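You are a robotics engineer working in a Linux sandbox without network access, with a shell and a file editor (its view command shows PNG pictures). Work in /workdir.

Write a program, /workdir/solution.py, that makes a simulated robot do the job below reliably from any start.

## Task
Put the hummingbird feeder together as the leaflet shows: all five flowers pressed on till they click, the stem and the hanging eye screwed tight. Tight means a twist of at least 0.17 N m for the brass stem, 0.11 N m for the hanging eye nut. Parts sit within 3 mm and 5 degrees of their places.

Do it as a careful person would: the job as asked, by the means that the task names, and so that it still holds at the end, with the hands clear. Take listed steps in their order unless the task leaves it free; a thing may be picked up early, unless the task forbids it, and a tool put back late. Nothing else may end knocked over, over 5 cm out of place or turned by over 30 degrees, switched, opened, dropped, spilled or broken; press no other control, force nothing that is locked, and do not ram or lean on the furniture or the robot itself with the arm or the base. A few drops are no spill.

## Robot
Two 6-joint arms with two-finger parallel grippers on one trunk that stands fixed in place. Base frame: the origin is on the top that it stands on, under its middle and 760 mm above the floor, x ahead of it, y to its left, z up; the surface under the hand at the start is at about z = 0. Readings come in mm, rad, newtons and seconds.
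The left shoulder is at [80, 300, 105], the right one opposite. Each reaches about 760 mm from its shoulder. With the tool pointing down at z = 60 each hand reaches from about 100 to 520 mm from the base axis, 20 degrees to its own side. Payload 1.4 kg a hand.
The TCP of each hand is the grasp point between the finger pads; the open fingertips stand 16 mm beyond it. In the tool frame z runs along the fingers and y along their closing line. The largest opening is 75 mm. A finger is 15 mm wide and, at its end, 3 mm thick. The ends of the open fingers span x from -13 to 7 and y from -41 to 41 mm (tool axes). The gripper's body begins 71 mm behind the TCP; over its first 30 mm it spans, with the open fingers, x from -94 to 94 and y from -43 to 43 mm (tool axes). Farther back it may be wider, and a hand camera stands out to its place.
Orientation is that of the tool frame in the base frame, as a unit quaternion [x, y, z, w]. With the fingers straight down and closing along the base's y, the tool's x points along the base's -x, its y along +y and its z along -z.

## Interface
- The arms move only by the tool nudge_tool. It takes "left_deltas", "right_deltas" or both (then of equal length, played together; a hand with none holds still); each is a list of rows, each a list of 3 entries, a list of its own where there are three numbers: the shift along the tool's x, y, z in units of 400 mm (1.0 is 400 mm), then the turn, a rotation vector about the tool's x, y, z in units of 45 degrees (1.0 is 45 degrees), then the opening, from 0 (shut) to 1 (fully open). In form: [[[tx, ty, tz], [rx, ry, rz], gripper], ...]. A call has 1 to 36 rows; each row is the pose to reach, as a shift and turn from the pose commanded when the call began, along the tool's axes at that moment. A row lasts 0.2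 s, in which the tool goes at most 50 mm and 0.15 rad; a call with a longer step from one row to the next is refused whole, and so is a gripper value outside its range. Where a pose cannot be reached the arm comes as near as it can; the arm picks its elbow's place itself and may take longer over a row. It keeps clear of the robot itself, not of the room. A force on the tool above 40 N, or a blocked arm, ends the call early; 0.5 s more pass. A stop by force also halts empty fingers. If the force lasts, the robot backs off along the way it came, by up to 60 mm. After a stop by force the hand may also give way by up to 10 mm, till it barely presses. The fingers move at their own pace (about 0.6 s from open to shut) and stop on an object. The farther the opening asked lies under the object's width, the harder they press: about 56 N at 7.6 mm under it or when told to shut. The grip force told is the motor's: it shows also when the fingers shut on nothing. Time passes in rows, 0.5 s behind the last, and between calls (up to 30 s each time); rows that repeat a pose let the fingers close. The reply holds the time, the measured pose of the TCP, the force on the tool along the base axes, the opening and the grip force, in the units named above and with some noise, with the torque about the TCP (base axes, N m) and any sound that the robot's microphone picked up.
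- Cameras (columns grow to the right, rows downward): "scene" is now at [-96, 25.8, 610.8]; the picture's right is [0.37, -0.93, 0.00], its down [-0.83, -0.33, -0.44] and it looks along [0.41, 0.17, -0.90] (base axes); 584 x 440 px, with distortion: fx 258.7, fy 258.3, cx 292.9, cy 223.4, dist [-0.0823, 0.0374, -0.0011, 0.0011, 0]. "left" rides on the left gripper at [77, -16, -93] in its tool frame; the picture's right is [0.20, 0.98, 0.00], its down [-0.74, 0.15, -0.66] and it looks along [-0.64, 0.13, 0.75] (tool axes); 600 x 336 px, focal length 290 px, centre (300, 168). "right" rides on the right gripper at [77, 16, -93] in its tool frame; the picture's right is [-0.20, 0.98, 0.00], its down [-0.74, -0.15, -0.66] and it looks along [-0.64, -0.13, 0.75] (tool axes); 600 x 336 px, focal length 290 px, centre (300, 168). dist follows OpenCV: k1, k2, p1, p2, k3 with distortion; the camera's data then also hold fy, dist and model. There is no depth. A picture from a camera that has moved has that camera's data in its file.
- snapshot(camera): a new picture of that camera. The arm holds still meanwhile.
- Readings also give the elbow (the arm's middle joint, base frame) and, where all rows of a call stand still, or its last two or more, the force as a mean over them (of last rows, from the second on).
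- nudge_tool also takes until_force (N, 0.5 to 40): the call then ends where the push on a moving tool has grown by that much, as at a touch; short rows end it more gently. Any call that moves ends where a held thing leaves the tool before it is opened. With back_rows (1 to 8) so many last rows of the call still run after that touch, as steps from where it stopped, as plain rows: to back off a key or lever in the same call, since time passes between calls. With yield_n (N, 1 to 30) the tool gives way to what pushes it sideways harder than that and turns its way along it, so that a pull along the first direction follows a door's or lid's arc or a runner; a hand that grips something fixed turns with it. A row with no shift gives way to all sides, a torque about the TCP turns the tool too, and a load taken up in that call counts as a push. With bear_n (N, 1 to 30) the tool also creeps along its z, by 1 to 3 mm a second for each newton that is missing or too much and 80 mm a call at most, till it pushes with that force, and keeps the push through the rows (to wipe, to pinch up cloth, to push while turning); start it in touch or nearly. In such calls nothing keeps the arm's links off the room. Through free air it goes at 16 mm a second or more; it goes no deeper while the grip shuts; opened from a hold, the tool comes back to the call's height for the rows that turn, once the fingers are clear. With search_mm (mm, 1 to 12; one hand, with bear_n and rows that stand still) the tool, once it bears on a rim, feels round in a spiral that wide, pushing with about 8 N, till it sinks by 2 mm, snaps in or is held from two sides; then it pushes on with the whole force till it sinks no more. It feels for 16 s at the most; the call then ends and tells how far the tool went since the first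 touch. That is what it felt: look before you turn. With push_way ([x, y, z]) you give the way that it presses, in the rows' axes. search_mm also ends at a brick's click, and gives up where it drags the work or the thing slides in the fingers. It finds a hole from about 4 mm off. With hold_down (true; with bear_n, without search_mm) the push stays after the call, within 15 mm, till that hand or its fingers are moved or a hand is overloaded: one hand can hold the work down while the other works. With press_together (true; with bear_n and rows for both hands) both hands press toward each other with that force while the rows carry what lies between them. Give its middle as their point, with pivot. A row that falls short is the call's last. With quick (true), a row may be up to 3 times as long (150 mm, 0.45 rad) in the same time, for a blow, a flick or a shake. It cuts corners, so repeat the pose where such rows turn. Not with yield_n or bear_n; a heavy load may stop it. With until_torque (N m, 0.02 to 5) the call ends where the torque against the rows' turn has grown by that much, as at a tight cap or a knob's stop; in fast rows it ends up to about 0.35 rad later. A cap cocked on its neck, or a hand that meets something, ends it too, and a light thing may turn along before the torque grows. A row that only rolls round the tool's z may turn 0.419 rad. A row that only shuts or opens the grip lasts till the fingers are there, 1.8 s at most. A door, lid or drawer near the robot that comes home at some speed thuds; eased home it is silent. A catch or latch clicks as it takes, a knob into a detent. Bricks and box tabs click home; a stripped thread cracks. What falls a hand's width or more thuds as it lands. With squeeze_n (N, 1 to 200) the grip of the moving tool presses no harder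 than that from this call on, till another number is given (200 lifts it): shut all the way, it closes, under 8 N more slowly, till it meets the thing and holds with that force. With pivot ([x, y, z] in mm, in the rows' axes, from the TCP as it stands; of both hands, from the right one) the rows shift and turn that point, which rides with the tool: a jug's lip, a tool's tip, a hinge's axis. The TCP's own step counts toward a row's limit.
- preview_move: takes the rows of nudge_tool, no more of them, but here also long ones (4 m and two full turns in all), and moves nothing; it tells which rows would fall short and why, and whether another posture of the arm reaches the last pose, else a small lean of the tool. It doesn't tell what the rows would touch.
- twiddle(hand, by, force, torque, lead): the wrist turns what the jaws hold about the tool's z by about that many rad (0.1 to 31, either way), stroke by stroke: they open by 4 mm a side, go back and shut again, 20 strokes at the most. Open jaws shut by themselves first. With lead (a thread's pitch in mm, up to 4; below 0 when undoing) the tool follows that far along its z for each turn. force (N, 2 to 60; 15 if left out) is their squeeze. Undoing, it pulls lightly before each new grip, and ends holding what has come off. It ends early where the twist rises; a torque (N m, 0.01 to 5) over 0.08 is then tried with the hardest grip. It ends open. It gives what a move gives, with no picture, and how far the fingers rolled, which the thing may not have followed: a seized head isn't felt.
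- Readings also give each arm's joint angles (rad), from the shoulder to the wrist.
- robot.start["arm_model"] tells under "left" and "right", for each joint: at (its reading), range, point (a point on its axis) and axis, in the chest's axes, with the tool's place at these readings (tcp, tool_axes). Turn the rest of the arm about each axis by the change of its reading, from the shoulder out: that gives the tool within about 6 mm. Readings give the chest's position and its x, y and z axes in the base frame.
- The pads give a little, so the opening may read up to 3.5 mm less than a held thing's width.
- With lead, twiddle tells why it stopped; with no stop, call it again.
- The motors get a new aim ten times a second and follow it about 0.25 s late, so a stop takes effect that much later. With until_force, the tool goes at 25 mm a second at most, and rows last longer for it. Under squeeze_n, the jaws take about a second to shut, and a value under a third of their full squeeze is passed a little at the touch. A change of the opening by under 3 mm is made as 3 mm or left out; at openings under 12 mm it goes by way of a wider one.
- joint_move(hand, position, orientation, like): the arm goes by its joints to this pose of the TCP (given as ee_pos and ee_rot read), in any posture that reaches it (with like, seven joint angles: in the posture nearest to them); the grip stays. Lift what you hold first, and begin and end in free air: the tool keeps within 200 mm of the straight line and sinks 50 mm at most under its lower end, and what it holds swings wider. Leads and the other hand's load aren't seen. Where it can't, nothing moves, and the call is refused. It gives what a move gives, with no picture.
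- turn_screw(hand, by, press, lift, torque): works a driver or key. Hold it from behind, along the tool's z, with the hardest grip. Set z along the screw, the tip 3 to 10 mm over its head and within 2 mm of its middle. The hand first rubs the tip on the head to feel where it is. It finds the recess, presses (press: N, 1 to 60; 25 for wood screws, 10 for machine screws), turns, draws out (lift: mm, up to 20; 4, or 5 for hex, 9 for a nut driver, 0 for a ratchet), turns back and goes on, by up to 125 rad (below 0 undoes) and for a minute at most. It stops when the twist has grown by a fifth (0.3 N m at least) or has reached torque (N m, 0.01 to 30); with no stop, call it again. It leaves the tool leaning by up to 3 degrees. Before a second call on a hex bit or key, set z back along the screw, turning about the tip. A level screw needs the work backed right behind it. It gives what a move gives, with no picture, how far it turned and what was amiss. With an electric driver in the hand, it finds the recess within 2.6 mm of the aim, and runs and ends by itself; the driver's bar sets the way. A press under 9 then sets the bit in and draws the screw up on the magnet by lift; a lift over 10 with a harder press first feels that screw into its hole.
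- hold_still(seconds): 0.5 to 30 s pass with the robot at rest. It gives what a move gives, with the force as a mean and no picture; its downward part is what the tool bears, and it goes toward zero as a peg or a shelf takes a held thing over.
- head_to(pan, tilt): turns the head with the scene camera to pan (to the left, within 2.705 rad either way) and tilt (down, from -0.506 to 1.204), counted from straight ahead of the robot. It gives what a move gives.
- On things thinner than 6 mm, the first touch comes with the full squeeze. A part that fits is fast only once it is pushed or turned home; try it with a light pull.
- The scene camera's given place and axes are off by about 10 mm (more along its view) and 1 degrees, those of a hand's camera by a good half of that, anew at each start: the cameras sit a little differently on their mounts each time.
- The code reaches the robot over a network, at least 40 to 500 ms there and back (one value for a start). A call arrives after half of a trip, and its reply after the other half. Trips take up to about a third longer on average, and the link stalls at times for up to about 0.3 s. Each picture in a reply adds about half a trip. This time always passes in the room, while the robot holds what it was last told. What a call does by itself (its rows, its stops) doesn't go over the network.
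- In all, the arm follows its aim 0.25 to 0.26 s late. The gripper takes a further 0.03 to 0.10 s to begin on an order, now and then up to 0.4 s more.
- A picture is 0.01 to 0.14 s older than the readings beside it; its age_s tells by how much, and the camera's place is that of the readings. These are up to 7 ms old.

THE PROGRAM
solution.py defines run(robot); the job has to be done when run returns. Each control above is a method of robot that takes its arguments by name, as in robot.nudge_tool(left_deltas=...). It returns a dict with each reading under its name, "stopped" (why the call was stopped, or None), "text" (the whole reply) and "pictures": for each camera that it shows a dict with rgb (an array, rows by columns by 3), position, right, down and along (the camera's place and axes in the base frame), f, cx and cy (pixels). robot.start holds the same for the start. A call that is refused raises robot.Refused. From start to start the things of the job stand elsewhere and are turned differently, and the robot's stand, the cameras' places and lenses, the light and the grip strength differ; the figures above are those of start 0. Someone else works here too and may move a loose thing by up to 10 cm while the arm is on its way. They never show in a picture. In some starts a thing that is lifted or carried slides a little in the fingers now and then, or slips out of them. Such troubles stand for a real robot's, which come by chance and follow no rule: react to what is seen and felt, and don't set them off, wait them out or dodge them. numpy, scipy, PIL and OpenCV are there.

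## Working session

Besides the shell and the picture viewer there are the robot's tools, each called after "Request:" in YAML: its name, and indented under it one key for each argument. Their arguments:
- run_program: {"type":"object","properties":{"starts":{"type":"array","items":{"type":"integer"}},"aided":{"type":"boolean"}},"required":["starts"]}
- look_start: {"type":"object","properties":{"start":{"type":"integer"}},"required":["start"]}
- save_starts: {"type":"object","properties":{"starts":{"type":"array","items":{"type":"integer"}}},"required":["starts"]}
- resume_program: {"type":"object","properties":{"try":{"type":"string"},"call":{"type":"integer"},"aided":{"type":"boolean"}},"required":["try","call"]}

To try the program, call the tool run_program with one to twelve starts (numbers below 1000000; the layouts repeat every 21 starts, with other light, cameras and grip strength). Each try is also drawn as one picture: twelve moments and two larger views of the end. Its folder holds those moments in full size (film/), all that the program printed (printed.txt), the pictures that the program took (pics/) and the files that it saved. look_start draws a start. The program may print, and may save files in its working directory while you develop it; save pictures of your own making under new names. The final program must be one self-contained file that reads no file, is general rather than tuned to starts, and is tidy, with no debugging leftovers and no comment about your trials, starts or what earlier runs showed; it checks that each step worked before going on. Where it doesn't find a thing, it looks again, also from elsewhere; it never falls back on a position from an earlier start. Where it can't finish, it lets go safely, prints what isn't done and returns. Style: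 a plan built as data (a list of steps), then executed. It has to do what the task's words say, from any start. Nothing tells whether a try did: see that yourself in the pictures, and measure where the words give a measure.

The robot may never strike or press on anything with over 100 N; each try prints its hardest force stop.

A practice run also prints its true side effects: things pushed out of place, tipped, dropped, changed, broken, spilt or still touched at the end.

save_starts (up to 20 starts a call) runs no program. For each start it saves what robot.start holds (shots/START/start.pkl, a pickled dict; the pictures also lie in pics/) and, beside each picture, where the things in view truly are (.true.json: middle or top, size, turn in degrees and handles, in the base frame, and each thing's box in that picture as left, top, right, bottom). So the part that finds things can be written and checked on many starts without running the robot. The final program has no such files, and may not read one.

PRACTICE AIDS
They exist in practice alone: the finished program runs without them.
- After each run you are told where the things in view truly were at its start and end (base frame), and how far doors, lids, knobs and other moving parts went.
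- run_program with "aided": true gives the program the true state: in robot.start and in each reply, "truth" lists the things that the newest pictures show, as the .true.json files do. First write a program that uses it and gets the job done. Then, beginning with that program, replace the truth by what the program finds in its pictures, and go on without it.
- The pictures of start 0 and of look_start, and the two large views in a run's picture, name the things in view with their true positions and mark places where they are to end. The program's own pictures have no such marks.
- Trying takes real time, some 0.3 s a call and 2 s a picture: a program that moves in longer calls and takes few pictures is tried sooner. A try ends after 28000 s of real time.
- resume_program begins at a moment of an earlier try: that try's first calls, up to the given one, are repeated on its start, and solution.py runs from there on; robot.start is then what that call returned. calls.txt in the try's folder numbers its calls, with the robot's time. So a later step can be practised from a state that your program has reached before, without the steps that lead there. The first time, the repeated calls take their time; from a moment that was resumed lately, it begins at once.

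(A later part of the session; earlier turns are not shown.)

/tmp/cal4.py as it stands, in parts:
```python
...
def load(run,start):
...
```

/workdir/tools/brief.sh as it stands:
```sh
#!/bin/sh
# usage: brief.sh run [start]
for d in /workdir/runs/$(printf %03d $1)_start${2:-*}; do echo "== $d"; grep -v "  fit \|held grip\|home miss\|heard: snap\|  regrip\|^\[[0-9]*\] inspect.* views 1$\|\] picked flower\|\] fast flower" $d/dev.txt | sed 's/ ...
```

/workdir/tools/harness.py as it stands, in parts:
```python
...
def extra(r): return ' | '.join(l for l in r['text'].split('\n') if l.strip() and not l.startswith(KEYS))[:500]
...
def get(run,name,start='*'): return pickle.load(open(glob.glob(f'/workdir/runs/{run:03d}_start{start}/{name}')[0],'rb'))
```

Request:
run_program:
  starts: [74,48,95,116,72,86,103,62,21,56]
  aided: true

```text
start 74: the program ran to its end; ended at 1266 s after 527 calls; force stops 0; side effects: none; picture: runs/054_start74/film.png
truly, at the start (base frame, mm): feeder basin middle [185.0, -134.0, 35.0], turned 66.0 degrees; feeder cover middle [218.0, 435.0, 15.0], turned -94.0 degrees; ant moat cup middle [300.0, 237.0, 18.0], turned -90.0 degrees; yellow flower port middle [168.0, 262.0, 13.0], turned 0.0 degrees; yellow flower port middle [168.0, 201.0, 13.0], turned 0.0 degrees; yellow flower port middle [167.0, 112.0, 13.0], turned -65.0 degrees; yellow flower port middle [220.0, 269.0, 13.0], turned 57.0 degrees; yellow flower port middle [228.0, 201.0, 13.0], turned 0.0 degrees; brass stem middle [294.0, 163.0, 15.0], turned 64.0 degrees; hanging eye nut middle [230.0, 140.0, 24.0], turned 0.0 degrees; hummingbird feeder leaflet middle [512.0, 219.0, 133.0], turned -90.0 degrees; cream jug middle [400.0, -420.0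, 73.0], turned -160.0 degrees; cup of rice middle [240.0, -330.0, 26.0], turned 0.0 degrees; tray of feeder parts middle [240.0, 202.0, 8.0], turned -90.0 degrees; juice glass middle [492.0, -120.0, 54.0], turned -90.0 degrees; citrus press middle [493.0, -120.0, 111.0], turned -90.0 degrees
truly, at the end (base frame, mm): feeder basin middle [192.0, -41.0, 35.0], turned 42.0 degrees; feeder cover middle [193.0, -42.0, 43.0], turned 94.0 degrees; ant moat cup middle [192.0, -42.0, 132.0], turned -141.0 degrees; yellow flower port middle [174.0, 6.0, 49.0], turned -124.0 degrees; yellow flower port middle [232.0, -9.0, 49.0], turned -90.0 degrees; yellow flower port middle [236.0, -69.0, 49.0], turned -92.0 degrees; yellow flower port middle [142.0, -45.0, 49.0], turned 14.0 degrees; yellow flower port middle [180.0, -91.0, 49.0], turned -37.0 degrees; brass stem middle [192.0, -41.0, 107.0], turned 15.0 degrees; hanging eye nut middle [193.0, -42.0, 166.0], turned -80.0 degrees; tray of feeder parts middle [240.0, 202.0, 8.0], turned -90.0 degrees; hummingbird feeder leaflet middle [512.0, 219.0, 133.0], turned -90.0 degrees; glass water bottle middle [285.0, 615.0, 153.0], turned 20.0 degrees; glass globe vase middle [455.0, 575.0, 122.0], turned 0.0 degrees; wire bail middle [285.0, 615.0, 299.0], turned to 0.0 degrees (shut 0.0, open 115.0); bottle stopper middle [285.0, 615.0, 305.0], turned 20.0 degrees
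truly, parts that move: wire bail turns from 0 (shut) to 115 (open) degrees: 0 at the start, 0 to 0 on the way, 0 at the end; citrus press lever turns from -6 (shut) to 100 (open) degrees: 100 at the start, 100 to 100 on the way, 100 at the end
352 do>set_on>fetch>stand_up>pick
Trouble: the cup is not where it was
The feeder is put together.
real 2689 s cpu 193 rss 320 MB

start 48: the program ran to its end; ended at 1107 s after 455 calls; force stops 1, the hardest at 40 N; side effects: none; picture: runs/054_start48/film.png
truly, at the start (base frame, mm): feeder basin middle [331.0, -137.0, 35.0], turned -45.0 degrees; feeder cover middle [317.0, 421.0, 15.0], turned 95.0 degrees; ant moat cup middle [400.0, 237.0, 18.0], turned -90.0 degrees; yellow flower port middle [268.0, 262.0, 13.0], turned 0.0 degrees; yellow flower port middle [268.0, 201.0, 13.0], turned 0.0 degrees; yellow flower port middle [269.0, 126.0, 13.0], turned 163.0 degrees; yellow flower port middle [328.0, 262.0, 13.0], turned 0.0 degrees; yellow flower port middle [344.0, 211.0, 13.0], turned 78.0 degrees; brass stem middle [400.0, 142.0, 53.0], turned 0.0 degrees; hanging eye nut middle [330.0, 140.0, 24.0], turned 0.0 degrees; cup of rice middle [340.0, -330.0, 26.0], turned 0.0 degrees; tray of feeder parts middle [340.0, 202.0, 8.0], turned -90.0 degrees; cream jug middle [500.0, -420.0, 73.0], turned -160.0 degrees; hummingbird feeder leaflet middle [583.0, 208.0, 133.0], turned -87.0 degrees; walnut middle [334.0, -480.0, 23.0], turned 90.0 degrees; nut bowl middle [310.0, -480.0, 21.0], turned 0.0 degrees
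truly, at the end (base frame, mm): feeder basin middle [187.0, -24.0, 35.0], turned -58.0 degrees; feeder cover middle [188.0, -24.0, 43.0], turned -21.0 degrees; ant moat cup middle [187.0, -24.0, 132.0], turned -151.0 degrees; yellow flower port middle [206.0, 24.0, 49.0], turned -70.0 degrees; yellow flower port middle [201.0, -73.0, 49.0], turned -74.0 degrees; yellow flower port middle [239.0, -26.0, 49.0], turned 109.0 degrees; yellow flower port middle [148.0, 9.0, 49.0], turned -80.0 degrees; yellow flower port middle [145.0, -51.0, 49.0], turned 39.0 degrees; brass stem middle [187.0, -24.0, 107.0], turned -11.0 degrees; hanging eye nut middle [187.0, -24.0, 166.0], turned -74.0 degrees; tray of feeder parts middle [340.0, 201.0, 8.0], turned -90.0 degrees; hummingbird feeder leaflet middle [583.0, 208.0, 133.0], turned -87.0 degrees; glass water bottle middle [385.0, 615.0, 153.0], turned 20.0 degrees; wire bail middle [385.0, 615.0, 299.0], turned to 0.0 degrees (shut 0.0, open 115.0); bottle stopper middle [385.0, 615.0, 305.0], turned 20.0 degrees; glass globe vase middle [555.0, 575.0, 122.0], turned 0.0 degrees
truly, parts that move: wire bail turns from 0 (shut) to 115 (open) degrees: 0 at the start, 0 to 0 on the way, 0 at the end
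187 do>let_go>release
Trouble: stopped in row 5 (left hand): the force on the tool passed its limit at 40 N (the readings are from after the stop); the commanded pose is now the measured one
The feeder is put together.
real 2474 s cpu 114 rss 272 MB

start 95: the program ran to its end; ended at 1533 s after 550 calls; force stops 0; side effects: swing bottle tipped; swing bottle was pushed out of place; picture: runs/054_start95/film.png
truly, at the start (base frame, mm): feeder basin middle [185.0, -134.0, 35.0], turned 66.0 degrees; feeder cover middle [218.0, 435.0, 15.0], turned -94.0 degrees; ant moat cup middle [300.0, 237.0, 18.0], turned -90.0 degrees; yellow flower port middle [168.0, 262.0, 13.0], turned 0.0 degrees; yellow flower port middle [168.0, 201.0, 13.0], turned 0.0 degrees; yellow flower port middle [220.0, 269.0, 13.0], turned 57.0 degrees; yellow flower port middle [228.0, 201.0, 13.0], turned 0.0 degrees; brass stem middle [294.0, 163.0, 15.0], turned 64.0 degrees; hanging eye nut middle [230.0, 140.0, 24.0], turned 0.0 degrees; hummingbird feeder leaflet middle [512.0, 219.0, 133.0], turned -90.0 degrees; cream jug middle [400.0, -420.0, 73.0], turned -160.0 degrees; cup of rice middle [240.0, -330.0, 26.0], turned 0.0 degrees; tray of feeder parts middle [240.0, 202.0, 8.0], turned -90.0 degrees; juice glass middle [492.0, -120.0, 54.0], turned -90.0 degrees; citrus press middle [493.0, -120.0, 111.0], turned -90.0 degrees; beach stone middle [496.0, 525.0, 156.0], turned 72.0 degrees
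truly, at the end (base frame, mm): feeder basin middle [187.0, -39.0, 35.0], turned 57.0 degrees; feeder cover middle [187.0, -40.0, 43.0], turned 123.0 degrees; ant moat cup middle [187.0, -38.0, 132.0], turned 162.0 degrees; yellow flower port middle [205.0, 8.0, 49.0], turned -100.0 degrees; yellow flower port middle [147.0, -8.0, 49.0], turned -86.0 degrees; yellow flower port middle [238.0, -42.0, 49.0], turned -74.0 degrees; yellow flower port middle [200.0, -89.0, 49.0], turned 40.0 degrees; yellow flower port middle [144.0, -67.0, 49.0], turned -27.0 degrees; brass stem middle [187.0, -39.0, 107.0], turned 27.0 degrees; hanging eye nut middle [187.0, -40.0, 166.0], turned -99.0 degrees; tray of feeder parts middle [240.0, 200.0, 8.0], turned -90.0 degrees; hummingbird feeder leaflet middle [512.0, 219.0, 133.0], turned -90.0 degrees; beach stone middle [496.0, 526.0, 156.0], turned 72.0 degrees; beach stone middle [530.0, 512.0, 138.0], turned 72.0 degrees; glass globe vase middle [455.0, 575.0, 122.0], turned 0.0 degrees
truly, parts that move: wire bail turns from 0 (shut) to 115 (open) degrees: 0 at the start, 0 to 0 on the way, 0 at the end; citrus press lever turns from -6 (shut) to 100 (open) degrees: 100 at the start, 100 to 100 on the way, 100 at the end
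375 do>set_on>fetch>stand_up>pick
Trouble: the cup is not where it was
The feeder is put together.
real 3034 s cpu 187 rss 321 MB

start 116: the program ran to its end; ended at 1497 s after 603 calls; force stops 0; side effects: none; picture: runs/054_start116/film.png
truly, at the start (base frame, mm): feeder basin middle [185.0, -134.0, 35.0], turned 66.0 degrees; feeder cover middle [218.0, 435.0, 15.0], turned -94.0 degrees; ant moat cup middle [300.0, 237.0, 18.0], turned -90.0 degrees; yellow flower port middle [168.0, 262.0, 13.0], turned 0.0 degrees; yellow flower port middle [168.0, 201.0, 13.0], turned 0.0 degrees; yellow flower port middle [167.0, 112.0, 13.0], turned -65.0 degrees; yellow flower port middle [220.0, 269.0, 13.0], turned 57.0 degrees; yellow flower port middle [228.0, 201.0, 13.0], turned 0.0 degrees; brass stem middle [294.0, 163.0, 15.0], turned 64.0 degrees; hanging eye nut middle [230.0, 140.0, 24.0], turned 0.0 degrees; hummingbird feeder leaflet middle [512.0, 219.0, 133.0], turned -90.0 degrees; cream jug middle [400.0, -420.0, 73.0], turned -160.0 degrees; tray of feeder parts middle [240.0, 202.0, 8.0], turned -90.0 degrees; cup of rice middle [240.0, -330.0, 26.0], turned 0.0 degrees; juice glass middle [492.0, -120.0, 54.0], turned -90.0 degrees; citrus press middle [493.0, -120.0, 111.0], turned -90.0 degrees
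truly, at the end (base frame, mm): feeder cover middle [193.0, -37.0, 43.0], turned 125.0 degrees; ant moat cup middle [192.0, -38.0, 132.0], turned -152.0 degrees; yellow flower port middle [152.0, -7.0, 49.0], turned -104.0 degrees; yellow flower port middle [210.0, 11.0, 49.0], turned -69.0 degrees; yellow flower port middle [151.0, -67.0, 49.0], turned -79.0 degrees; yellow flower port middle [244.0, -38.0, 49.0], turned 54.0 degrees; yellow flower port middle [208.0, -86.0, 49.0], turned -14.0 degrees; brass stem middle [193.0, -38.0, 107.0], turned -176.0 degrees; hanging eye nut middle [193.0, -39.0, 166.0], turned -84.0 degrees; tray of feeder parts middle [240.0, 202.0, 8.0], turned -90.0 degrees; hummingbird feeder leaflet middle [512.0, 219.0, 133.0], turned -90.0 degrees; glass water bottle middle [285.0, 615.0, 153.0], turned 20.0 degrees; glass globe vase middle [455.0, 575.0, 122.0], turned 0.0 degrees; wire bail middle [285.0, 615.0, 299.0], turned to 0.0 degrees (shut 0.0, open 115.0); bottle stopper middle [285.0, 615.0, 305.0], turned 20.0 degrees
truly, parts that move: wire bail turns from 0 (shut) to 115 (open) degrees: 0 at the start, 0 to 0 on the way, 0 at the end; citrus press lever turns from -6 (shut) to 100 (open) degrees: 100 at the start, 100 to 100 on the way, 100 at the end
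86 do>set_on>align_cover>travel
Trouble: stopped in row 8 (left hand): the held thing left the tool; the commanded pose is now the measured one
153 do>stand_basin>fetch>pick
Trouble: stopped in row 5 (left hand): the held thing left the tool; the commanded pose is now the measured one
The feeder is put together.
real 2864 s cpu 260 rss 366 MB

start 72: the program ran to its end; ended at 1193 s after 479 calls; force stops 0; side effects: none; picture: runs/054_start72/film.png
truly, at the start (base frame, mm): feeder basin middle [263.0, -142.0, 35.0], turned 5.0 degrees; feeder cover middle [284.0, 421.0, 15.0], turned -89.0 degrees; ant moat cup middle [350.0, 237.0, 18.0], turned -90.0 degrees; yellow flower port middle [218.0, 262.0, 13.0], turned 0.0 degrees; yellow flower port middle [218.0, 201.0, 13.0], turned 0.0 degrees; yellow flower port middle [218.0, 140.0, 13.0], turned 0.0 degrees; yellow flower port middle [278.0, 262.0, 13.0], turned 0.0 degrees; yellow flower port middle [278.0, 201.0, 13.0], turned 0.0 degrees; brass stem middle [337.0, 170.0, 15.0], turned -20.0 degrees; hanging eye nut middle [280.0, 140.0, 24.0], turned 0.0 degrees; cream jug middle [450.0, -420.0, 73.0], turned -160.0 degrees; cup of rice middle [290.0, -330.0, 26.0], turned 0.0 degrees; hummingbird feeder leaflet middle [552.0, 211.0, 133.0], turned -82.0 degrees; tray of feeder parts middle [290.0, 202.0, 8.0], turned -90.0 degrees; juice glass middle [542.0, -120.0, 54.0], turned -90.0 degrees; nut bowl middle [260.0, -480.0, 21.0], turned 0.0 degrees
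truly, at the end (base frame, mm): feeder cover middle [183.0, -18.0, 43.0], turned -159.0 degrees; ant moat cup middle [183.0, -18.0, 132.0], turned -154.0 degrees; yellow flower port middle [140.0, 10.0, 49.0], turned -16.0 degrees; yellow flower port middle [201.0, -66.0, 49.0], turned -69.0 degrees; yellow flower port middle [143.0, -50.0, 49.0], turned -17.0 degrees; yellow flower port middle [234.0, -16.0, 49.0], turned -61.0 degrees; yellow flower port middle [197.0, 31.0, 49.0], turned -5.0 degrees; brass stem middle [183.0, -18.0, 107.0], turned 55.0 degrees; hanging eye nut middle [183.0, -19.0, 166.0], turned -92.0 degrees; tray of feeder parts middle [290.0, 202.0, 8.0], turned -90.0 degrees; hummingbird feeder leaflet middle [552.0, 211.0, 133.0], turned -82.0 degrees; glass water bottle middle [335.0, 615.0, 153.0], turned 20.0 degrees; wire bail middle [335.0, 615.0, 299.0], turned to 0.0 degrees (shut 0.0, open 115.0); bottle stopper middle [335.0, 615.0, 305.0], turned 20.0 degrees; glass globe vase middle [505.0, 575.0, 122.0], turned 0.0 degrees
truly, parts that move: wire bail turns from 0 (shut) to 115 (open) degrees: 0 at the start, 0 to 0 on the way, 0 at the end
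The feeder is put together.
real 2429 s cpu 119 rss 223 MB

start 86: the program ran to its end; ended at 1318 s after 521 calls; force stops 0; side effects: none; picture: runs/054_start86/film.png
truly, at the start (base frame, mm): feeder basin middle [336.0, -116.0, 35.0], turned 100.0 degrees; feeder cover middle [293.0, 447.0, 15.0], turned 165.0 degrees; ant moat cup middle [394.0, 275.0, 18.0], turned -64.0 degrees; yellow flower port middle [268.0, 262.0, 13.0], turned 0.0 degrees; yellow flower port middle [268.0, 201.0, 13.0], turned 0.0 degrees; yellow flower port middle [268.0, 140.0, 13.0], turned 0.0 degrees; yellow flower port middle [322.0, 275.0, 13.0], turned 50.0 degrees; yellow flower port middle [328.0, 201.0, 13.0], turned 0.0 degrees; brass stem middle [395.0, 172.0, 15.0], turned -120.0 degrees; hanging eye nut middle [401.0, 115.0, 16.0], turned -96.0 degrees; cup of rice middle [340.0, -330.0, 26.0], turned 0.0 degrees; tray of feeder parts middle [340.0, 202.0, 8.0], turned -90.0 degrees; cream jug middle [500.0, -420.0, 73.0], turned -160.0 degrees; hummingbird feeder leaflet middle [594.0, 208.0, 133.0], turned -88.0 degrees; walnut middle [334.0, -480.0, 23.0], turned 90.0 degrees; nut bowl middle [310.0, -480.0, 21.0], turned 0.0 degrees
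truly, at the end (base frame, mm): feeder cover middle [186.0, -19.0, 43.0], turned 43.0 degrees; ant moat cup middle [186.0, -20.0, 132.0], turned -50.0 degrees; yellow flower port middle [151.0, 18.0, 49.0], turned -78.0 degrees; yellow flower port middle [192.0, -70.0, 49.0], turned -83.0 degrees; yellow flower port middle [236.0, -29.0, 49.0], turned -77.0 degrees; yellow flower port middle [140.0, -41.0, 49.0], turned 40.0 degrees; yellow flower port middle [211.0, 25.0, 49.0], turned -79.0 degrees; brass stem middle [186.0, -20.0, 107.0], turned 49.0 degrees; hanging eye nut middle [186.0, -19.0, 166.0], turned 82.0 degrees; tray of feeder parts middle [345.0, 200.0, 8.0], turned -89.0 degrees; hummingbird feeder leaflet middle [594.0, 208.0, 133.0], turned -88.0 degrees; glass water bottle middle [385.0, 615.0, 153.0], turned 20.0 degrees; wire bail middle [385.0, 615.0, 299.0], turned to 0.0 degrees (shut 0.0, open 115.0); bottle stopper middle [385.0, 615.0, 305.0], turned 20.0 degrees; glass globe vase middle [555.0, 575.0, 122.0], turned 0.0 degrees
truly, parts that move: wire bail turns from 0 (shut) to 115 (open) degrees: 0 at the start, 0 to 0 on the way, 0 at the end; measure button slides from 0 (shut) to 3 (open) mm: -0 at the start, -0 to -0 on the way, -0 at the end
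243 do>set_on>fetch>pick
Trouble: the stem is not where it was
The feeder is put together.
real 2691 s cpu 123 rss 282 MB

start 103: the program ran to its end; ended at 1122 s after 470 calls; force stops 0; side effects: none; picture: runs/054_start103/film.png
truly, at the start (base frame, mm): feeder basin middle [293.0, -99.0, 35.0], turned 161.0 degrees; feeder cover middle [269.0, 411.0, 15.0], turned -94.0 degrees; ant moat cup middle [350.0, 237.0, 18.0], turned -90.0 degrees; yellow flower port middle [218.0, 262.0, 13.0], turned 0.0 degrees; yellow flower port middle [218.0, 201.0, 13.0], turned 0.0 degrees; yellow flower port middle [278.0, 262.0, 13.0], turned 0.0 degrees; yellow flower port middle [278.0, 201.0, 13.0], turned 0.0 degrees; brass stem middle [350.0, 142.0, 53.0], turned 0.0 degrees; hanging eye nut middle [303.0, 137.0, 16.0], turned -114.0 degrees; cream jug middle [450.0, -420.0, 73.0], turned -160.0 degrees; cup of rice middle [290.0, -330.0, 26.0], turned 0.0 degrees; hummingbird feeder leaflet middle [556.0, 207.0, 133.0], turned -86.0 degrees; tray of feeder parts middle [290.0, 202.0, 8.0], turned -90.0 degrees; juice glass middle [542.0, -120.0, 54.0], turned -90.0 degrees; nut bowl middle [260.0, -480.0, 21.0], turned 0.0 degrees; citrus press middle [543.0, -120.0, 111.0], turned -90.0 degrees
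truly, at the end (base frame, mm): feeder basin middle [193.0, -19.0, 35.0], turned 150.0 degrees; feeder cover middle [193.0, -18.0, 43.0], turned -158.0 degrees; ant moat cup middle [193.0, -18.0, 132.0], turned -145.0 degrees; yellow flower port middle [154.0, -51.0, 49.0], turned -19.0 degrees; yellow flower port middle [206.0, 32.0, 49.0], turned -7.0 degrees; yellow flower port middle [150.0, 9.0, 49.0], turned -18.0 degrees; yellow flower port middle [212.0, -65.0, 49.0], turned -71.0 degrees; yellow flower port middle [244.0, -14.0, 49.0], turned -64.0 degrees; brass stem middle [193.0, -19.0, 107.0], turned -7.0 degrees; hanging eye nut middle [193.0, -18.0, 166.0], turned 114.0 degrees; tray of feeder parts middle [290.0, 202.0, 8.0], turned -90.0 degrees; hummingbird feeder leaflet middle [556.0, 207.0, 133.0], turned -86.0 degrees; glass water bottle middle [335.0, 615.0, 153.0], turned 20.0 degrees; wire bail middle [335.0, 615.0, 299.0], turned to 0.0 degrees (shut 0.0, open 115.0); bottle stopper middle [335.0, 615.0, 305.0], turned 20.0 degrees; glass globe vase middle [505.0, 575.0, 122.0], turned 0.0 degrees
truly, parts that move: wire bail turns from 0 (shut) to 115 (open) degrees: 0 at the start, 0 to 0 on the way, 0 at the end
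184 do>set_on>fetch>pick
Trouble: the flower is not where it was
The feeder is put together.
real 2390 s cpu 140 rss 271 MB

start 62: the program ran to its end; ended at 1161 s after 440 calls; force stops 0; side effects: none; picture: runs/054_start62/film.png
truly, at the start (base frame, mm): feeder basin middle [264.0, -117.0, 35.0], turned -160.0 degrees; feeder cover middle [253.0, 433.0, 15.0], turned -20.0 degrees; ant moat cup middle [350.0, 237.0, 18.0], turned -90.0 degrees; yellow flower port middle [218.0, 262.0, 13.0], turned 0.0 degrees; yellow flower port middle [218.0, 201.0, 13.0], turned 0.0 degrees; yellow flower port middle [278.0, 262.0, 13.0], turned 0.0 degrees; yellow flower port middle [278.0, 201.0, 13.0], turned 0.0 degrees; brass stem middle [350.0, 142.0, 53.0], turned 0.0 degrees; hanging eye nut middle [280.0, 140.0, 24.0], turned 0.0 degrees; cream jug middle [450.0, -420.0, 73.0], turned -160.0 degrees; cup of rice middle [290.0, -330.0, 26.0], turned 0.0 degrees; hummingbird feeder leaflet middle [537.0, 202.0, 133.0], turned -91.0 degrees; tray of feeder parts middle [290.0, 202.0, 8.0], turned -90.0 degrees; juice glass middle [542.0, -120.0, 54.0], turned -90.0 degrees; nut bowl middle [260.0, -480.0, 21.0], turned 0.0 degrees; citrus press middle [543.0, -120.0, 111.0], turned -90.0 degrees
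truly, at the end (base frame, mm): feeder basin middle [178.0, -16.0, 35.0], turned -178.0 degrees; feeder cover middle [177.0, -15.0, 43.0], turned -95.0 degrees; ant moat cup middle [178.0, -16.0, 132.0], turned -151.0 degrees; yellow flower port middle [134.0, -41.0, 49.0], turned -25.0 degrees; yellow flower port middle [189.0, -65.0, 49.0], turned -16.0 degrees; yellow flower port middle [228.0, -20.0, 49.0], turned 170.0 degrees; yellow flower port middle [198.0, 31.0, 49.0], turned -72.0 degrees; yellow flower port middle [139.0, 18.0, 49.0], turned -82.0 degrees; brass stem middle [178.0, -16.0, 107.0], turned -14.0 degrees; hanging eye nut middle [178.0, -16.0, 166.0], turned -82.0 degrees; tray of feeder parts middle [290.0, 202.0, 8.0], turned -90.0 degrees; hummingbird feeder leaflet middle [537.0, 202.0, 133.0], turned -91.0 degrees; glass water bottle middle [335.0, 615.0, 153.0], turned 20.0 degrees; bottle stopper middle [335.0, 615.0, 305.0], turned 20.0 degrees; glass globe vase middle [505.0, 575.0, 122.0], turned 0.0 degrees
The feeder is put together.
real 2405 s cpu 94 rss 232 MB

start 21: the program ran to its end; ended at 1112 s after 403 calls; force stops 0; side effects: none; picture: runs/054_start21/film.png
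truly, at the start (base frame, mm): feeder basin middle [217.0, -129.0, 35.0], turned 30.0 degrees; feeder cover middle [175.0, 430.0, 15.0], turned -91.0 degrees; ant moat cup middle [300.0, 237.0, 18.0], turned -90.0 degrees; yellow flower port middle [168.0, 262.0, 13.0], turned 0.0 degrees; yellow flower port middle [168.0, 201.0, 13.0], turned 0.0 degrees; yellow flower port middle [180.0, 139.0, 13.0], turned -40.0 degrees; yellow flower port middle [228.0, 262.0, 13.0], turned 0.0 degrees; yellow flower port middle [228.0, 201.0, 13.0], turned 0.0 degrees; brass stem middle [300.0, 142.0, 53.0], turned 0.0 degrees; hanging eye nut middle [230.0, 140.0, 24.0], turned 0.0 degrees; cream jug middle [400.0, -420.0, 73.0], turned -160.0 degrees; hummingbird feeder leaflet middle [535.0, 214.0, 133.0], turned -89.0 degrees; tray of feeder parts middle [240.0, 202.0, 8.0], turned -90.0 degrees; cup of rice middle [240.0, -330.0, 26.0], turned 0.0 degrees; juice glass middle [492.0, -120.0, 54.0], turned -90.0 degrees; citrus press middle [493.0, -120.0, 111.0], turned -90.0 degrees
truly, at the end (base frame, mm): feeder basin middle [216.0, -13.0, 35.0], turned 17.0 degrees; feeder cover middle [216.0, -13.0, 43.0], turned 100.0 degrees; ant moat cup middle [215.0, -13.0, 132.0], turned -156.0 degrees; yellow flower port middle [262.0, -36.0, 49.0], turned -106.0 degrees; yellow flower port middle [193.0, 32.0, 49.0], turned -94.0 degrees; yellow flower port middle [252.0, 24.0, 49.0], turned -81.0 degrees; yellow flower port middle [166.0, -22.0, 49.0], turned -44.0 degrees; yellow flower port middle [209.0, -63.0, 49.0], turned -29.0 degrees; brass stem middle [216.0, -13.0, 107.0], turned -12.0 degrees; hanging eye nut middle [216.0, -13.0, 166.0], turned -52.0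 degrees; tray of feeder parts middle [240.0, 202.0, 8.0], turned -90.0 degrees; hummingbird feeder leaflet middle [535.0, 214.0, 133.0], turned -89.0 degrees; glass water bottle middle [285.0, 615.0, 153.0], turned 20.0 degrees; glass globe vase middle [455.0, 575.0, 122.0], turned 0.0 degrees; citrus press lever middle [618.0, -120.0, 349.0], turned to 100.0 degrees (shut -6.0, open 100.0)
truly, parts that move: wire bail turns from 0 (shut) to 115 (open) degrees: 0 at the start, 0 to 0 on the way, 0 at the end; citrus press lever turns from -6 (shut) to 100 (open) degrees: 100 at the start, 100 to 100 on the way, 100 at the end; measure button slides from 0 (shut) to 3 (open) mm: -0 at the start, -0 to -0 on the way, -0 at the end
The feeder is put together.
real 2433 s cpu 105 rss 222 MB

start 56: the program ran to its end; ended at 1044 s after 431 calls; force stops 0; side effects: none; picture: runs/054_start56/film.png
truly, at the start (base frame, mm): feeder basin middle [265.0, -91.0, 35.0], turned -144.0 degrees; feeder cover middle [300.0, 431.0, 15.0], turned 96.0 degrees; ant moat cup middle [400.0, 237.0, 18.0], turned -90.0 degrees; yellow flower port middle [268.0, 262.0, 13.0], turned 0.0 degrees; yellow flower port middle [268.0, 201.0, 13.0], turned 0.0 degrees; yellow flower port middle [268.0, 140.0, 13.0], turned 0.0 degrees; yellow flower port middle [339.0, 253.0, 13.0], turned -149.0 degrees; yellow flower port middle [328.0, 201.0, 13.0], turned 0.0 degrees; brass stem middle [400.0, 142.0, 53.0], turned 0.0 degrees; hanging eye nut middle [350.0, 123.0, 16.0], turned 122.0 degrees; cup of rice middle [340.0, -330.0, 26.0], turned 0.0 degrees; tray of feeder parts middle [340.0, 202.0, 8.0], turned -90.0 degrees; cream jug middle [500.0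, -420.0, 73.0], turned -160.0 degrees; hummingbird feeder leaflet middle [573.0, 222.0, 133.0], turned -91.0 degrees; walnut middle [298.0, -459.0, 23.0], turned -150.0 degrees; walnut middle [334.0, -480.0, 23.0], turned 90.0 degrees
truly, at the end (base frame, mm): feeder basin middle [191.0, -11.0, 35.0], turned -153.0 degrees; feeder cover middle [191.0, -11.0, 43.0], turned -16.0 degrees; ant moat cup middle [191.0, -11.0, 132.0], turned -149.0 degrees; yellow flower port middle [205.0, 38.0, 49.0], turned -4.0 degrees; yellow flower port middle [209.0, -59.0, 49.0], turned -70.0 degrees; yellow flower port middle [149.0, 18.0, 49.0], turned -16.0 degrees; yellow flower port middle [151.0, -42.0, 49.0], turned 163.0 degrees; yellow flower port middle [242.0, -9.0, 49.0], turned -63.0 degrees; brass stem middle [191.0, -11.0, 107.0], turned -5.0 degrees; hanging eye nut middle [191.0, -12.0, 166.0], turned -66.0 degrees; tray of feeder parts middle [340.0, 202.0, 8.0], turned -90.0 degrees; hummingbird feeder leaflet middle [573.0, 222.0, 133.0], turned -91.0 degrees; glass water bottle middle [385.0, 615.0, 153.0], turned 20.0 degrees; wire bail middle [385.0, 615.0, 299.0], turned to 0.0 degrees (shut 0.0, open 115.0); bottle stopper middle [385.0, 615.0, 305.0], turned 20.0 degrees; glass globe vase middle [555.0, 575.0, 122.0], turned 0.0 degrees
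truly, parts that move: wire bail turns from 0 (shut) to 115 (open) degrees: 0 at the start, 0 to 0 on the way, 0 at the end
The feeder is put together.
real 2211 s cpu 95 rss 222 MB
```

```bash
cd /workdir; W=130 tools/brief.sh 54 95 | grep -v "twist\|released\|seated" | tail -n 62
```

```text
== /workdir/runs/054_start95
[33] calibrated 24 [ 0.92  0.19  3.21 -0.14  0.65 -2.23 -1.2  -3.41  8.5  -0.12 -0.82 -0.21 -0.17 -1.07]
[62] survey flower[215, 201, 4]l0; flower[206, 270, 4]l0; flower[154, 114, 4]l0; basin[171, -138, 0]l0; flower[153, 262, 4]l0; nut
[69] picked basin az 4 tilt 25 w 23.1 grip [-2.2 -0.   8.3]
[70] allows True min leeway 0.57 9
[73] put_down basin [185. -50.   0.] lean 0 tilt 23
[77] DONE stand the basin within reach t 264.4 real 480 basin[195, -42, 35]t0y67 basin[195, -42, 35]t0y67
[84] picked cover az 25 tilt 12 w 27.5 grip [-0.4  0.   8.1]
[104] DONE lay the cover on the basin t 333.8 real 606 cover[196, -41, 43]t0y133 basin[195, -42, 35]t0y67
[128] DONE press flower 1 on till it clicks t 392.2 real 734 
[155] DONE press flower 2 on till it clicks t 454.3 real 859 
[179] DONE press flower 3 on till it clicks t 512.0 real 995 
[222] DONE press flower 4 on till it clicks t 615.5 real 1272 
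[246] DONE press flower 5 on till it clicks t 673.9 real 1400 
[246] upending None
[253] picked stem az -85 tilt 0 w 20.5 grip [-0.5  0.   8.7]
[254] upending (0, array([ 0.21,  0.47, -0.86]))
[255] allows False min leeway 0.21 32
[255] upending (0, array([ 0.34,  0.38, -0.86]))
[256] allows True min leeway 0.15 32
[259] put_down stem [213.89 227.87  17.07] lean 92 tilt 1
[261] upending (0, array([ 0.34,  0.38, -0.86]))
[268] picked stem az 94 tilt 31 w 20.5 grip [-1.1  0.   8.6]
[270] allows False min leeway 0.07 32
[271] allows False min leeway 0.08 33
[272] allows True min leeway 0.07 35
[275] put_down stem [219.52 229.62   4.  ] lean 0 tilt 61
[284] picked stem az 6 tilt 12 w 20.7 grip [-1.   0.   7.7]
[337]    text stopped in row 9 (left hand): the torque grew by the amount asked; the commanded pose is now the measured one
[349] tighten True
[349] fast stem push 14.0 F [0.7, 1.1, 12.2]
[359] inspect s+f+f?f+f+f?s+f+f+f+f?f?s+f+f+f+f+f+ views 3
[359] DONE screw the brass stem tight t 1002.5 real 2140 stem[192, -43, 107]t0y40 basin[192, -43, 35]t0y64
[359] upending (99, array([ 0.56, -0.12, -0.82]))
[366] picked cup az 4 tilt 35 w 44.7 grip [-5.3  0.   9.9]
[368] allows True min leeway 0.09 21
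[369]    text the left forearm leant on something, up to 9 N | heard: thud
[371] put_down cup [180.58 400.52  22.75] lean 90 tilt 43
[373] upending (15, array([ 0.2 ,  0.48, -0.86]))
[375] TROUBLE the cup is not where it was in do>set_on>fetch>stand_up>pick | taken
[381] find_feeder 2 [181.2  -47.81   0.62]
[387] inspect s+f+f?f+f+f?s+f+f+f+f?f?s+f+f+f+f+f+ views 3
[416] survey nut[217, 139, 4]l0; cup[155, 362, 0]l0 real 2343
[424] picked cup az 40 tilt 18 w 44.7 grip [-0.6  0.   9.4]
[439] inspect c+f+f?f+f?f?c+f+f+f+f+f+ views 2
[439] DONE slide the ant moat cup onto the stem t 1224.6 real 2434 cup[192, -42, 132]t0y175 basin[192, -43, 35]t0y64
[446] picked nut az 49 tilt 12 w 23.1 grip [-1.  -0.   8.6]
[524]    text stopped in row 7 (left hand): the torque grew by the amount asked; the commanded pose is now the measured one
[538] tighten True
[538] fast nut push 14.0 F [-2.7, 3.7, 10.9]
[546] inspect n+f?f?f+f?f?n+f+f+f+f+f+ views 2
[546] DONE screw the hanging eye tight t 1521.8 real 3025 nut[187, -40, 166]t0y-99 walnut[198, -459, 23]t0y-150 basin[187, -39, 35
```

View /workdir/runs/054_start95/film.png

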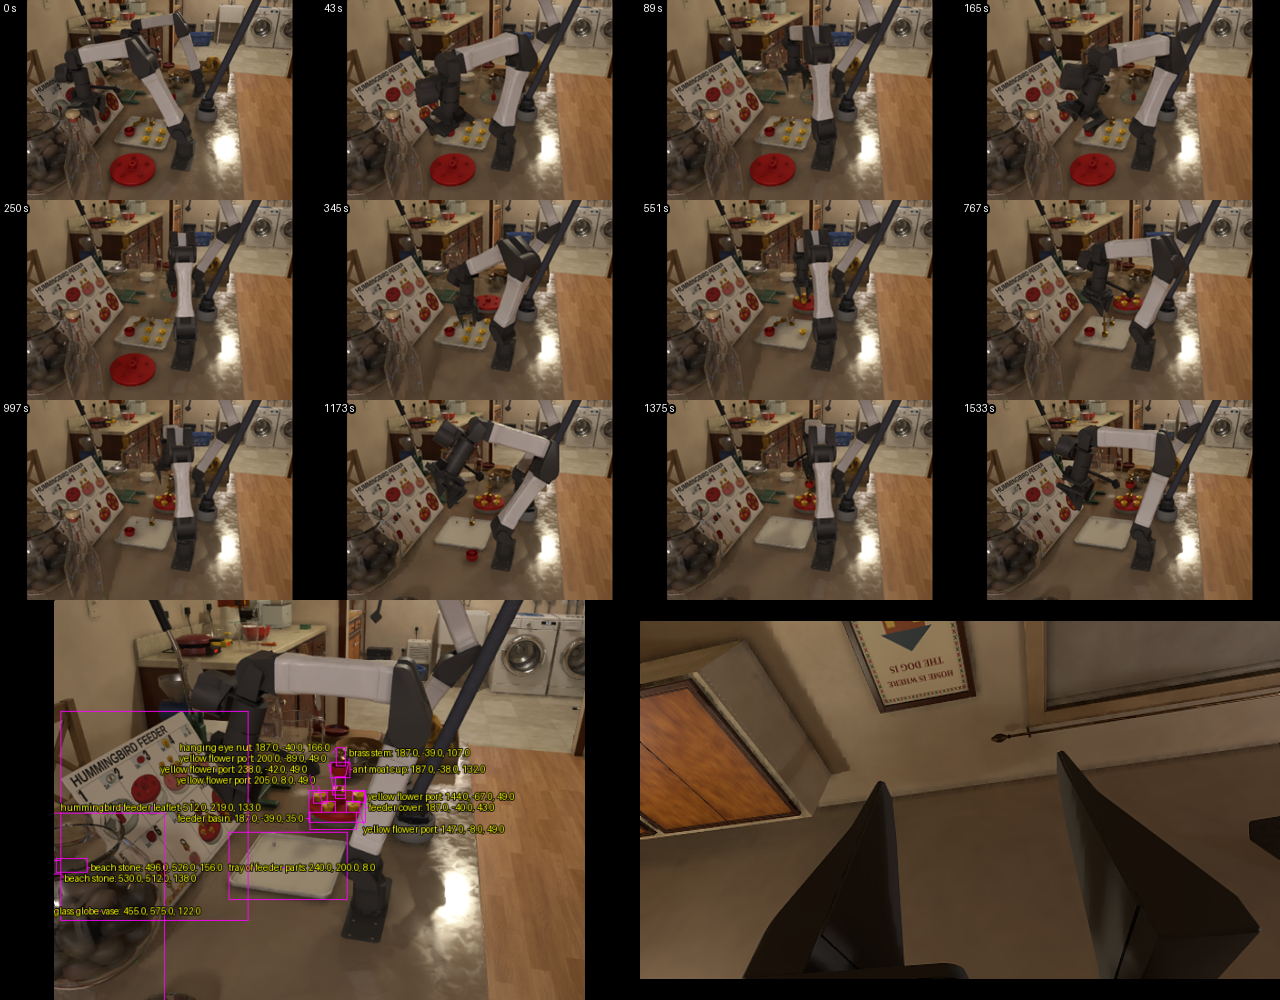

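```bash
cd /workdir; for s in 74 95 116; do grep -h "survey" runs/054_start$s/dev.txt | cut -c1-420 | grep -o "^\[[0-9]*\]\|cup[^;]*"|tr '\n' ' '; echo; done; grep -h "cup" runs/054_start74/dev.txt | cut -c1-170 | head -14; cat > /tmp/q.py <<'E'
import sys; sys.path.insert(0,'/workdir/tools')
from harness import *
def show(run,start,a,b):
    L={e['n']:e for e in get(run,'log.pkl',start)}
    for n in range(a,b):
        e=L[n]; r=e['r']; kw=e['kw']
        if 'time' not in r: continue
        print(n,e['name'][:5],len(kw.get('left_deltas',[])),r['time'],r['left_ee_pos'],r['left_ft_force'],r['left_opening'],r['left_joint angles'],extra(r)[:110])
show(54,95,367,372); print(); show(54,48,176,190)
E
python3 /tmp/q.py; grep -n "^\[1[6-9][0-9]\]\|^\[20[0-9]\]" runs/054_start48/dev.txt | cut -c1-190 | grep -v "held grip" | head -40; cat runs/047_start48/printed.txt
```

```text
[62] cup[287, 236, 32]l180 real 378 [391] cup[287, 236, 4]l0 
[62] cup[286, 237, 32]l180 [416] cup[155, 362, 0]l0 real 2343 
[62] cup[287, 237, 4]l0 [146] cup[287, 238, 4]l0 [184] cup[287, 237, 4]l0 
[62] survey flower[207, 269, 4]l0; flower[215, 200, 4]l0; flower[154, 113, 4]l0; basin[171, -138, 0]l0; flower[155, 201, 4]l0; flower[153, 263, 4]l0; nut[217, 139, 4]l0; 
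[352]   fit pick cup s0.40 [288.2 236.4  31.5] lean 180.0 yaw 180 marks  | cup[300, 237, 18]t0y-90
[352] TROUBLE the cup is not where it was in do>set_on>fetch>stand_up>pick | taken
[391] survey cup[287, 236, 4]l0; nut[217, 139, 4]l0 real 2049
[393]   fit pick cup s0.57 [285.7 236.1   4. ] lean 0.0 yaw 0 marks  | cup[300, 237, 18]t0y-90
[398] picked cup az 4 tilt 12 w 44.6 grip [-2.4  0.   6.4]
[401]   fit sight_held cup s0.92 [183.4 -42.1 160. ] lean 1.6 yaw -58 marks  | cup[197, -41, 173]t1y-148
[403]   fit sight_held cup s1.00 [182.4 -42.4 162.5] lean 0.5 yaw -59 marks  | cup[196, -40, 176]t1y-148
[412]   fit sight_held cup s0.86 [180.5 -41.5 118.8] lean 0.4 yaw -58 marks  | cup[195, -40, 132]t1y-147
[412] seated cup  from rest [-0.52 -0.24  0.78] F [2.6, -3.6, 6.6]
[417]   fit at_its_height cup s0.82 [180.5 -42.9 117.8] lean 0.0 yaw -76 marks  | cup[195, -40, 132]t0y-147
[421] DONE slide the ant moat cup onto the stem t 999.0 real 2144 cup[195, -40, 132]t0y-147 basin[195, -40, 35]t0y45
369 nudge 33 1036.3 [178.1, 405.0, 57.7] [-1.9, -2.4, 1.1] 44.7 [-0.937, 0.38, 0.0, 1.977, 1.44, 1.421, 0.197] the left forearm leant on something, up to 9 N | heard: thud
370 nudge 5 1038.3 [176.9, 404.1, 34.6] [0.8, 0.8, 1.0] 44.7 [-0.939, 0.428, 0.0, 2.019, 1.354, 1.422, 0.194] 
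371 nudge 4 1040.1 [176.4, 403.9, 27.1] [0.6, -0.8, 1.1] 44.7 [-0.941, 0.445, 0.0, 2.03, 1.326, 1.424, 0.192] 

176 nudge 5 414.7 [325.0, 262.0, 59.1] [-1.9, 0.7, -2.7] 31.0 [0.108, -0.023, 0.0, 2.098, 0.845, 1.545, 0.105] 
177 nudge 35 424.1 [136.5, 5.6, 101.8] [0.2, -0.3, -0.6] 31.0 [1.281, 0.068, 0.0, 1.834, 0.997, 1.503, -0.014] 
179 nudge 21 429.3 [137.0, 2.5, 79.8] [-0.7, 1.2, -0.8] 31.0 [1.295, 0.133, 0.0, 1.848, 0.963, 1.527, -0.01] 
181 nudge 4 431.1 [138.0, 2.5, 76.7] [-1.0, -1.2, 0.9] 31.0 [1.293, 0.133, 0.0, 1.861, 0.949, 1.532, -0.009] 
182 nudge 6 432.9 [137.4, 4.4, 68.2] [1.3, -1.7, 5.6] 31.0 [1.295, 0.147, 0.0, 1.88, 0.932, 1.532, -0.009] 
184 nudge 4 434.7 [136.8, 4.4, 67.4] [0.4, -0.5, 10.3] 31.0 [1.297, 0.145, 0.0, 1.883, 0.929, 1.534, -0.007] 
185 nudge 3 436.0 [136.8, 4.6, 66.3] [0.9, -1.6, 14.0] 31.0 [1.297, 0.145, 0.0, 1.888, 0.923, 1.534, -0.005] 
186 nudge 3 437.2 [136.5, 4.8, 65.8] [0.1, -1.2, 17.6] 31.0 [1.299, 0.145, 0.0, 1.89, 0.922, 1.534, -0.003] heard: snap
187 nudge 5 438.8 [137.6, 5.1, 66.8] [-0.3, 0.9, 1.6] 31.0 [1.297, 0.143, 0.0, 1.89, 0.923, 1.538, -0.007] stops so far: 1, the hardest at 40 N | stopped in row 5 (left hand): the force on the tool passed its limit at
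188 nudge 2 440.0 [137.6, 5.1, 66.8] [-1.0, 0.0, -1.0] 45.1 [1.297, 0.143, 0.0, 1.89, 0.923, 1.538, -0.007] stops so far: 1, the hardest at 40 N
189 nudge 8 442.3 [140.0, 5.7, 126.5] [-1.0, 0.0, -2.9] 45.1 [1.29, 0.124, 0.0, 1.672, 1.164, 1.538, -0.01] stops so far: 1, the hardest at 40 N
106:[160]   fit sight_held flower s0.94 [197.2  33.2  43.8] lean 0.9 yaw -64 marks e0 | 
108:[160]   fit sight_feeder feeder s0.82 [185.9 -17.9   0.3] lean 0.4 yaw -68 marks e1 | basin[189, -21, 35]t0y-54
109:[160] seated flower  from rest [-1.59  1.71  1.32] F [2.9, -1.8, 9.4]
110:[163]    text heard: snap
111:[163] fast flower push 16.0 F [0.8, -0.1, 19.9]
112:[166]   released push 16 dz -0.8 [0.9, 0.4, 2.7]
113:[169]   fit sight_feeder feeder s0.75 [185.9 -17.8   0.5] lean 0.5 yaw -68 marks d3e2e1e0 | basin[189, -21, 35]t0y-54
114:[169] inspect f+f+f+f-f- views 1
115:[169] DONE press flower 3 on till it clicks t 399.6 real 916 port[202, 28, 49]t0y-63 port[208, -69, 49]t0y-68 port[240, -18, 49]t0y116 port[328, 262, 13]t0y0 port[344, 211, 13]t0y78 basi
116:[171]   fit pick flower s0.91 [323.  269.4   4. ] lean 0.0 yaw -0 marks e0 | 
117:[176] picked flower az 7 tilt 12 w 31.0 grip [-1.5 -0.   7.8]
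118:[178]   fit sight_held flower s0.96 [142.8  11.1  76.8] lean 3.0 yaw -77 marks e0 | 
120:[178]   fit sight_feeder feeder s0.93 [187.8 -17.6   0.5] lean 0.2 yaw -68 marks d3e2e1 | basin[189, -21, 35]t0y-54
121:[180]   fit sight_held flower s0.99 [143.9   9.4  55.2] lean 0.3 yaw -77 marks e0 | 
123:[180]   fit sight_feeder feeder s0.97 [188.3 -17.3   0.7] lean 0.2 yaw -68 marks e2e1 | basin[189, -21, 35]t0y-54
124:[181]   home miss [ 0.08 -0.26  0.95] bias [0. 0.] calls 1
125:[183]   fit sight_held flower s0.97 [144.2  12.1  44.1] lean 1.2 yaw -77 marks e0 | 
127:[183]   fit sight_feeder feeder s0.96 [188.2 -17.    0.4] lean 0.0 yaw -68 marks e2e1 | basin[189, -21, 35]t0y-54
128:[183] seated flower  from rest [-0.94  1.7   1.46] F [1.3, -1.7, 5.6]
129:[186]    text heard: snap
130:[186] fast flower push 16.0 F [0.1, -1.2, 17.6]
131:[187]    text stops so far: 1, the hardest at 40 N | stopped in row 5 (left hand): the force on the tool passed its limit at 40 N (the readings are from after the stop); the commanded po
132:[187] TROUBLE stopped in row 5 (left hand): the force on the tool passed its limit at 40 N (the readings are from after the stop); the commanded pose is now the measured one in do>let_go
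133:[188]   released push 0 dz 0.0 [-1.0, 0.0, -1.0]
134:[193]   fit sight_feeder feeder s0.97 [190.4 -18.9  -0.3] lean 0.7 yaw -70 marks d4e3e2e0e1 | basin[189, -21, 35]t0y-54
135:[193] find_feeder 2 [189.97 -18.84  -0.3 ]
136:[195]   fit sight_feeder feeder s0.92 [188.5 -17.5  -0.1] lean 0.5 yaw -70 marks d4e2e1e0 | basin[189, -21, 35]t0y-54
137:[195] inspect f+f+f+f+f- views 1
Trouble: stopped in row 7 (left hand): the force on the tool passed its limit at 40 N (the readings are from after the stop); the commanded pose is now the measured one
Trouble: the flower is not where it was
The feeder is put together.
```

```bash
cd /workdir; cat > /tmp/obs.py <<'E'
import json,glob,collections
S=collections.defaultdict(dict)
for d in glob.glob('shots/*'):
    st=int(d.split('/')[1])
    for f in glob.glob(d+'/**/*.true.json',recursive=True):
        j=json.load(open(f)); j=j if isinstance(j,list) else j.get('things',j)
        for t in j: S[st%21].setdefault(t['name'],t)
print(sorted(S))
A=collections.defaultdict(set)
for st,T in S.items():
    tx=T.get('tray of feeder parts',{}).get('centre',[None])[0]
    for n,t in T.items():
        if tx and not any(k in n for k in('feeder','flower','stem','moat','eye nut')):
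            c=t.get('centre') or t.get('top'); A[n].add((round(c[0]-tx),round(c[1]),round(c[2]),tuple(round(s) for s in t.get('size',[]))))
for n,v in A.items():
    v=sorted(v)
    if v[0][0]<350 and -500<v[0][1]<800: print(n,len(v),v[:3])
E
python3 /tmp/obs.py
```

```text
[0, 1, 2, 3, 4, 5, 6, 7, 8, 9, 10, 11, 12, 13, 14, 15, 16, 17, 18, 19, 20]
cup of rice 3 [(-1, -330, 26, (165, 78, 52)), (0, -330, 26, (165, 78, 52)), (1, -330, 26, (165, 78, 52))]
cream jug 3 [(159, -420, 73, (173, 120, 145)), (160, -420, 73, (173, 120, 145)), (161, -420, 73, (173, 120, 145))]
walnut 4 [(-42, -459, 23, (40, 32, 32)), (-41, -459, 23, (40, 32, 32)), (-7, -480, 23, (40, 32, 32))]
nut bowl 3 [(-31, -480, 21, (160, 156, 42)), (-30, -480, 21, (160, 156, 42)), (-29, -480, 21, (160, 156, 42))]
juice glass 1 [(252, -120, 54, (68, 66, 80))]
citrus press 1 [(253, -120, 111, (150, 275, 222))]
glass water bottle 1 [(45, 615, 153, (86, 86, 305))]
glass globe vase 1 [(215, 575, 122, (246, 240, 245))]
```

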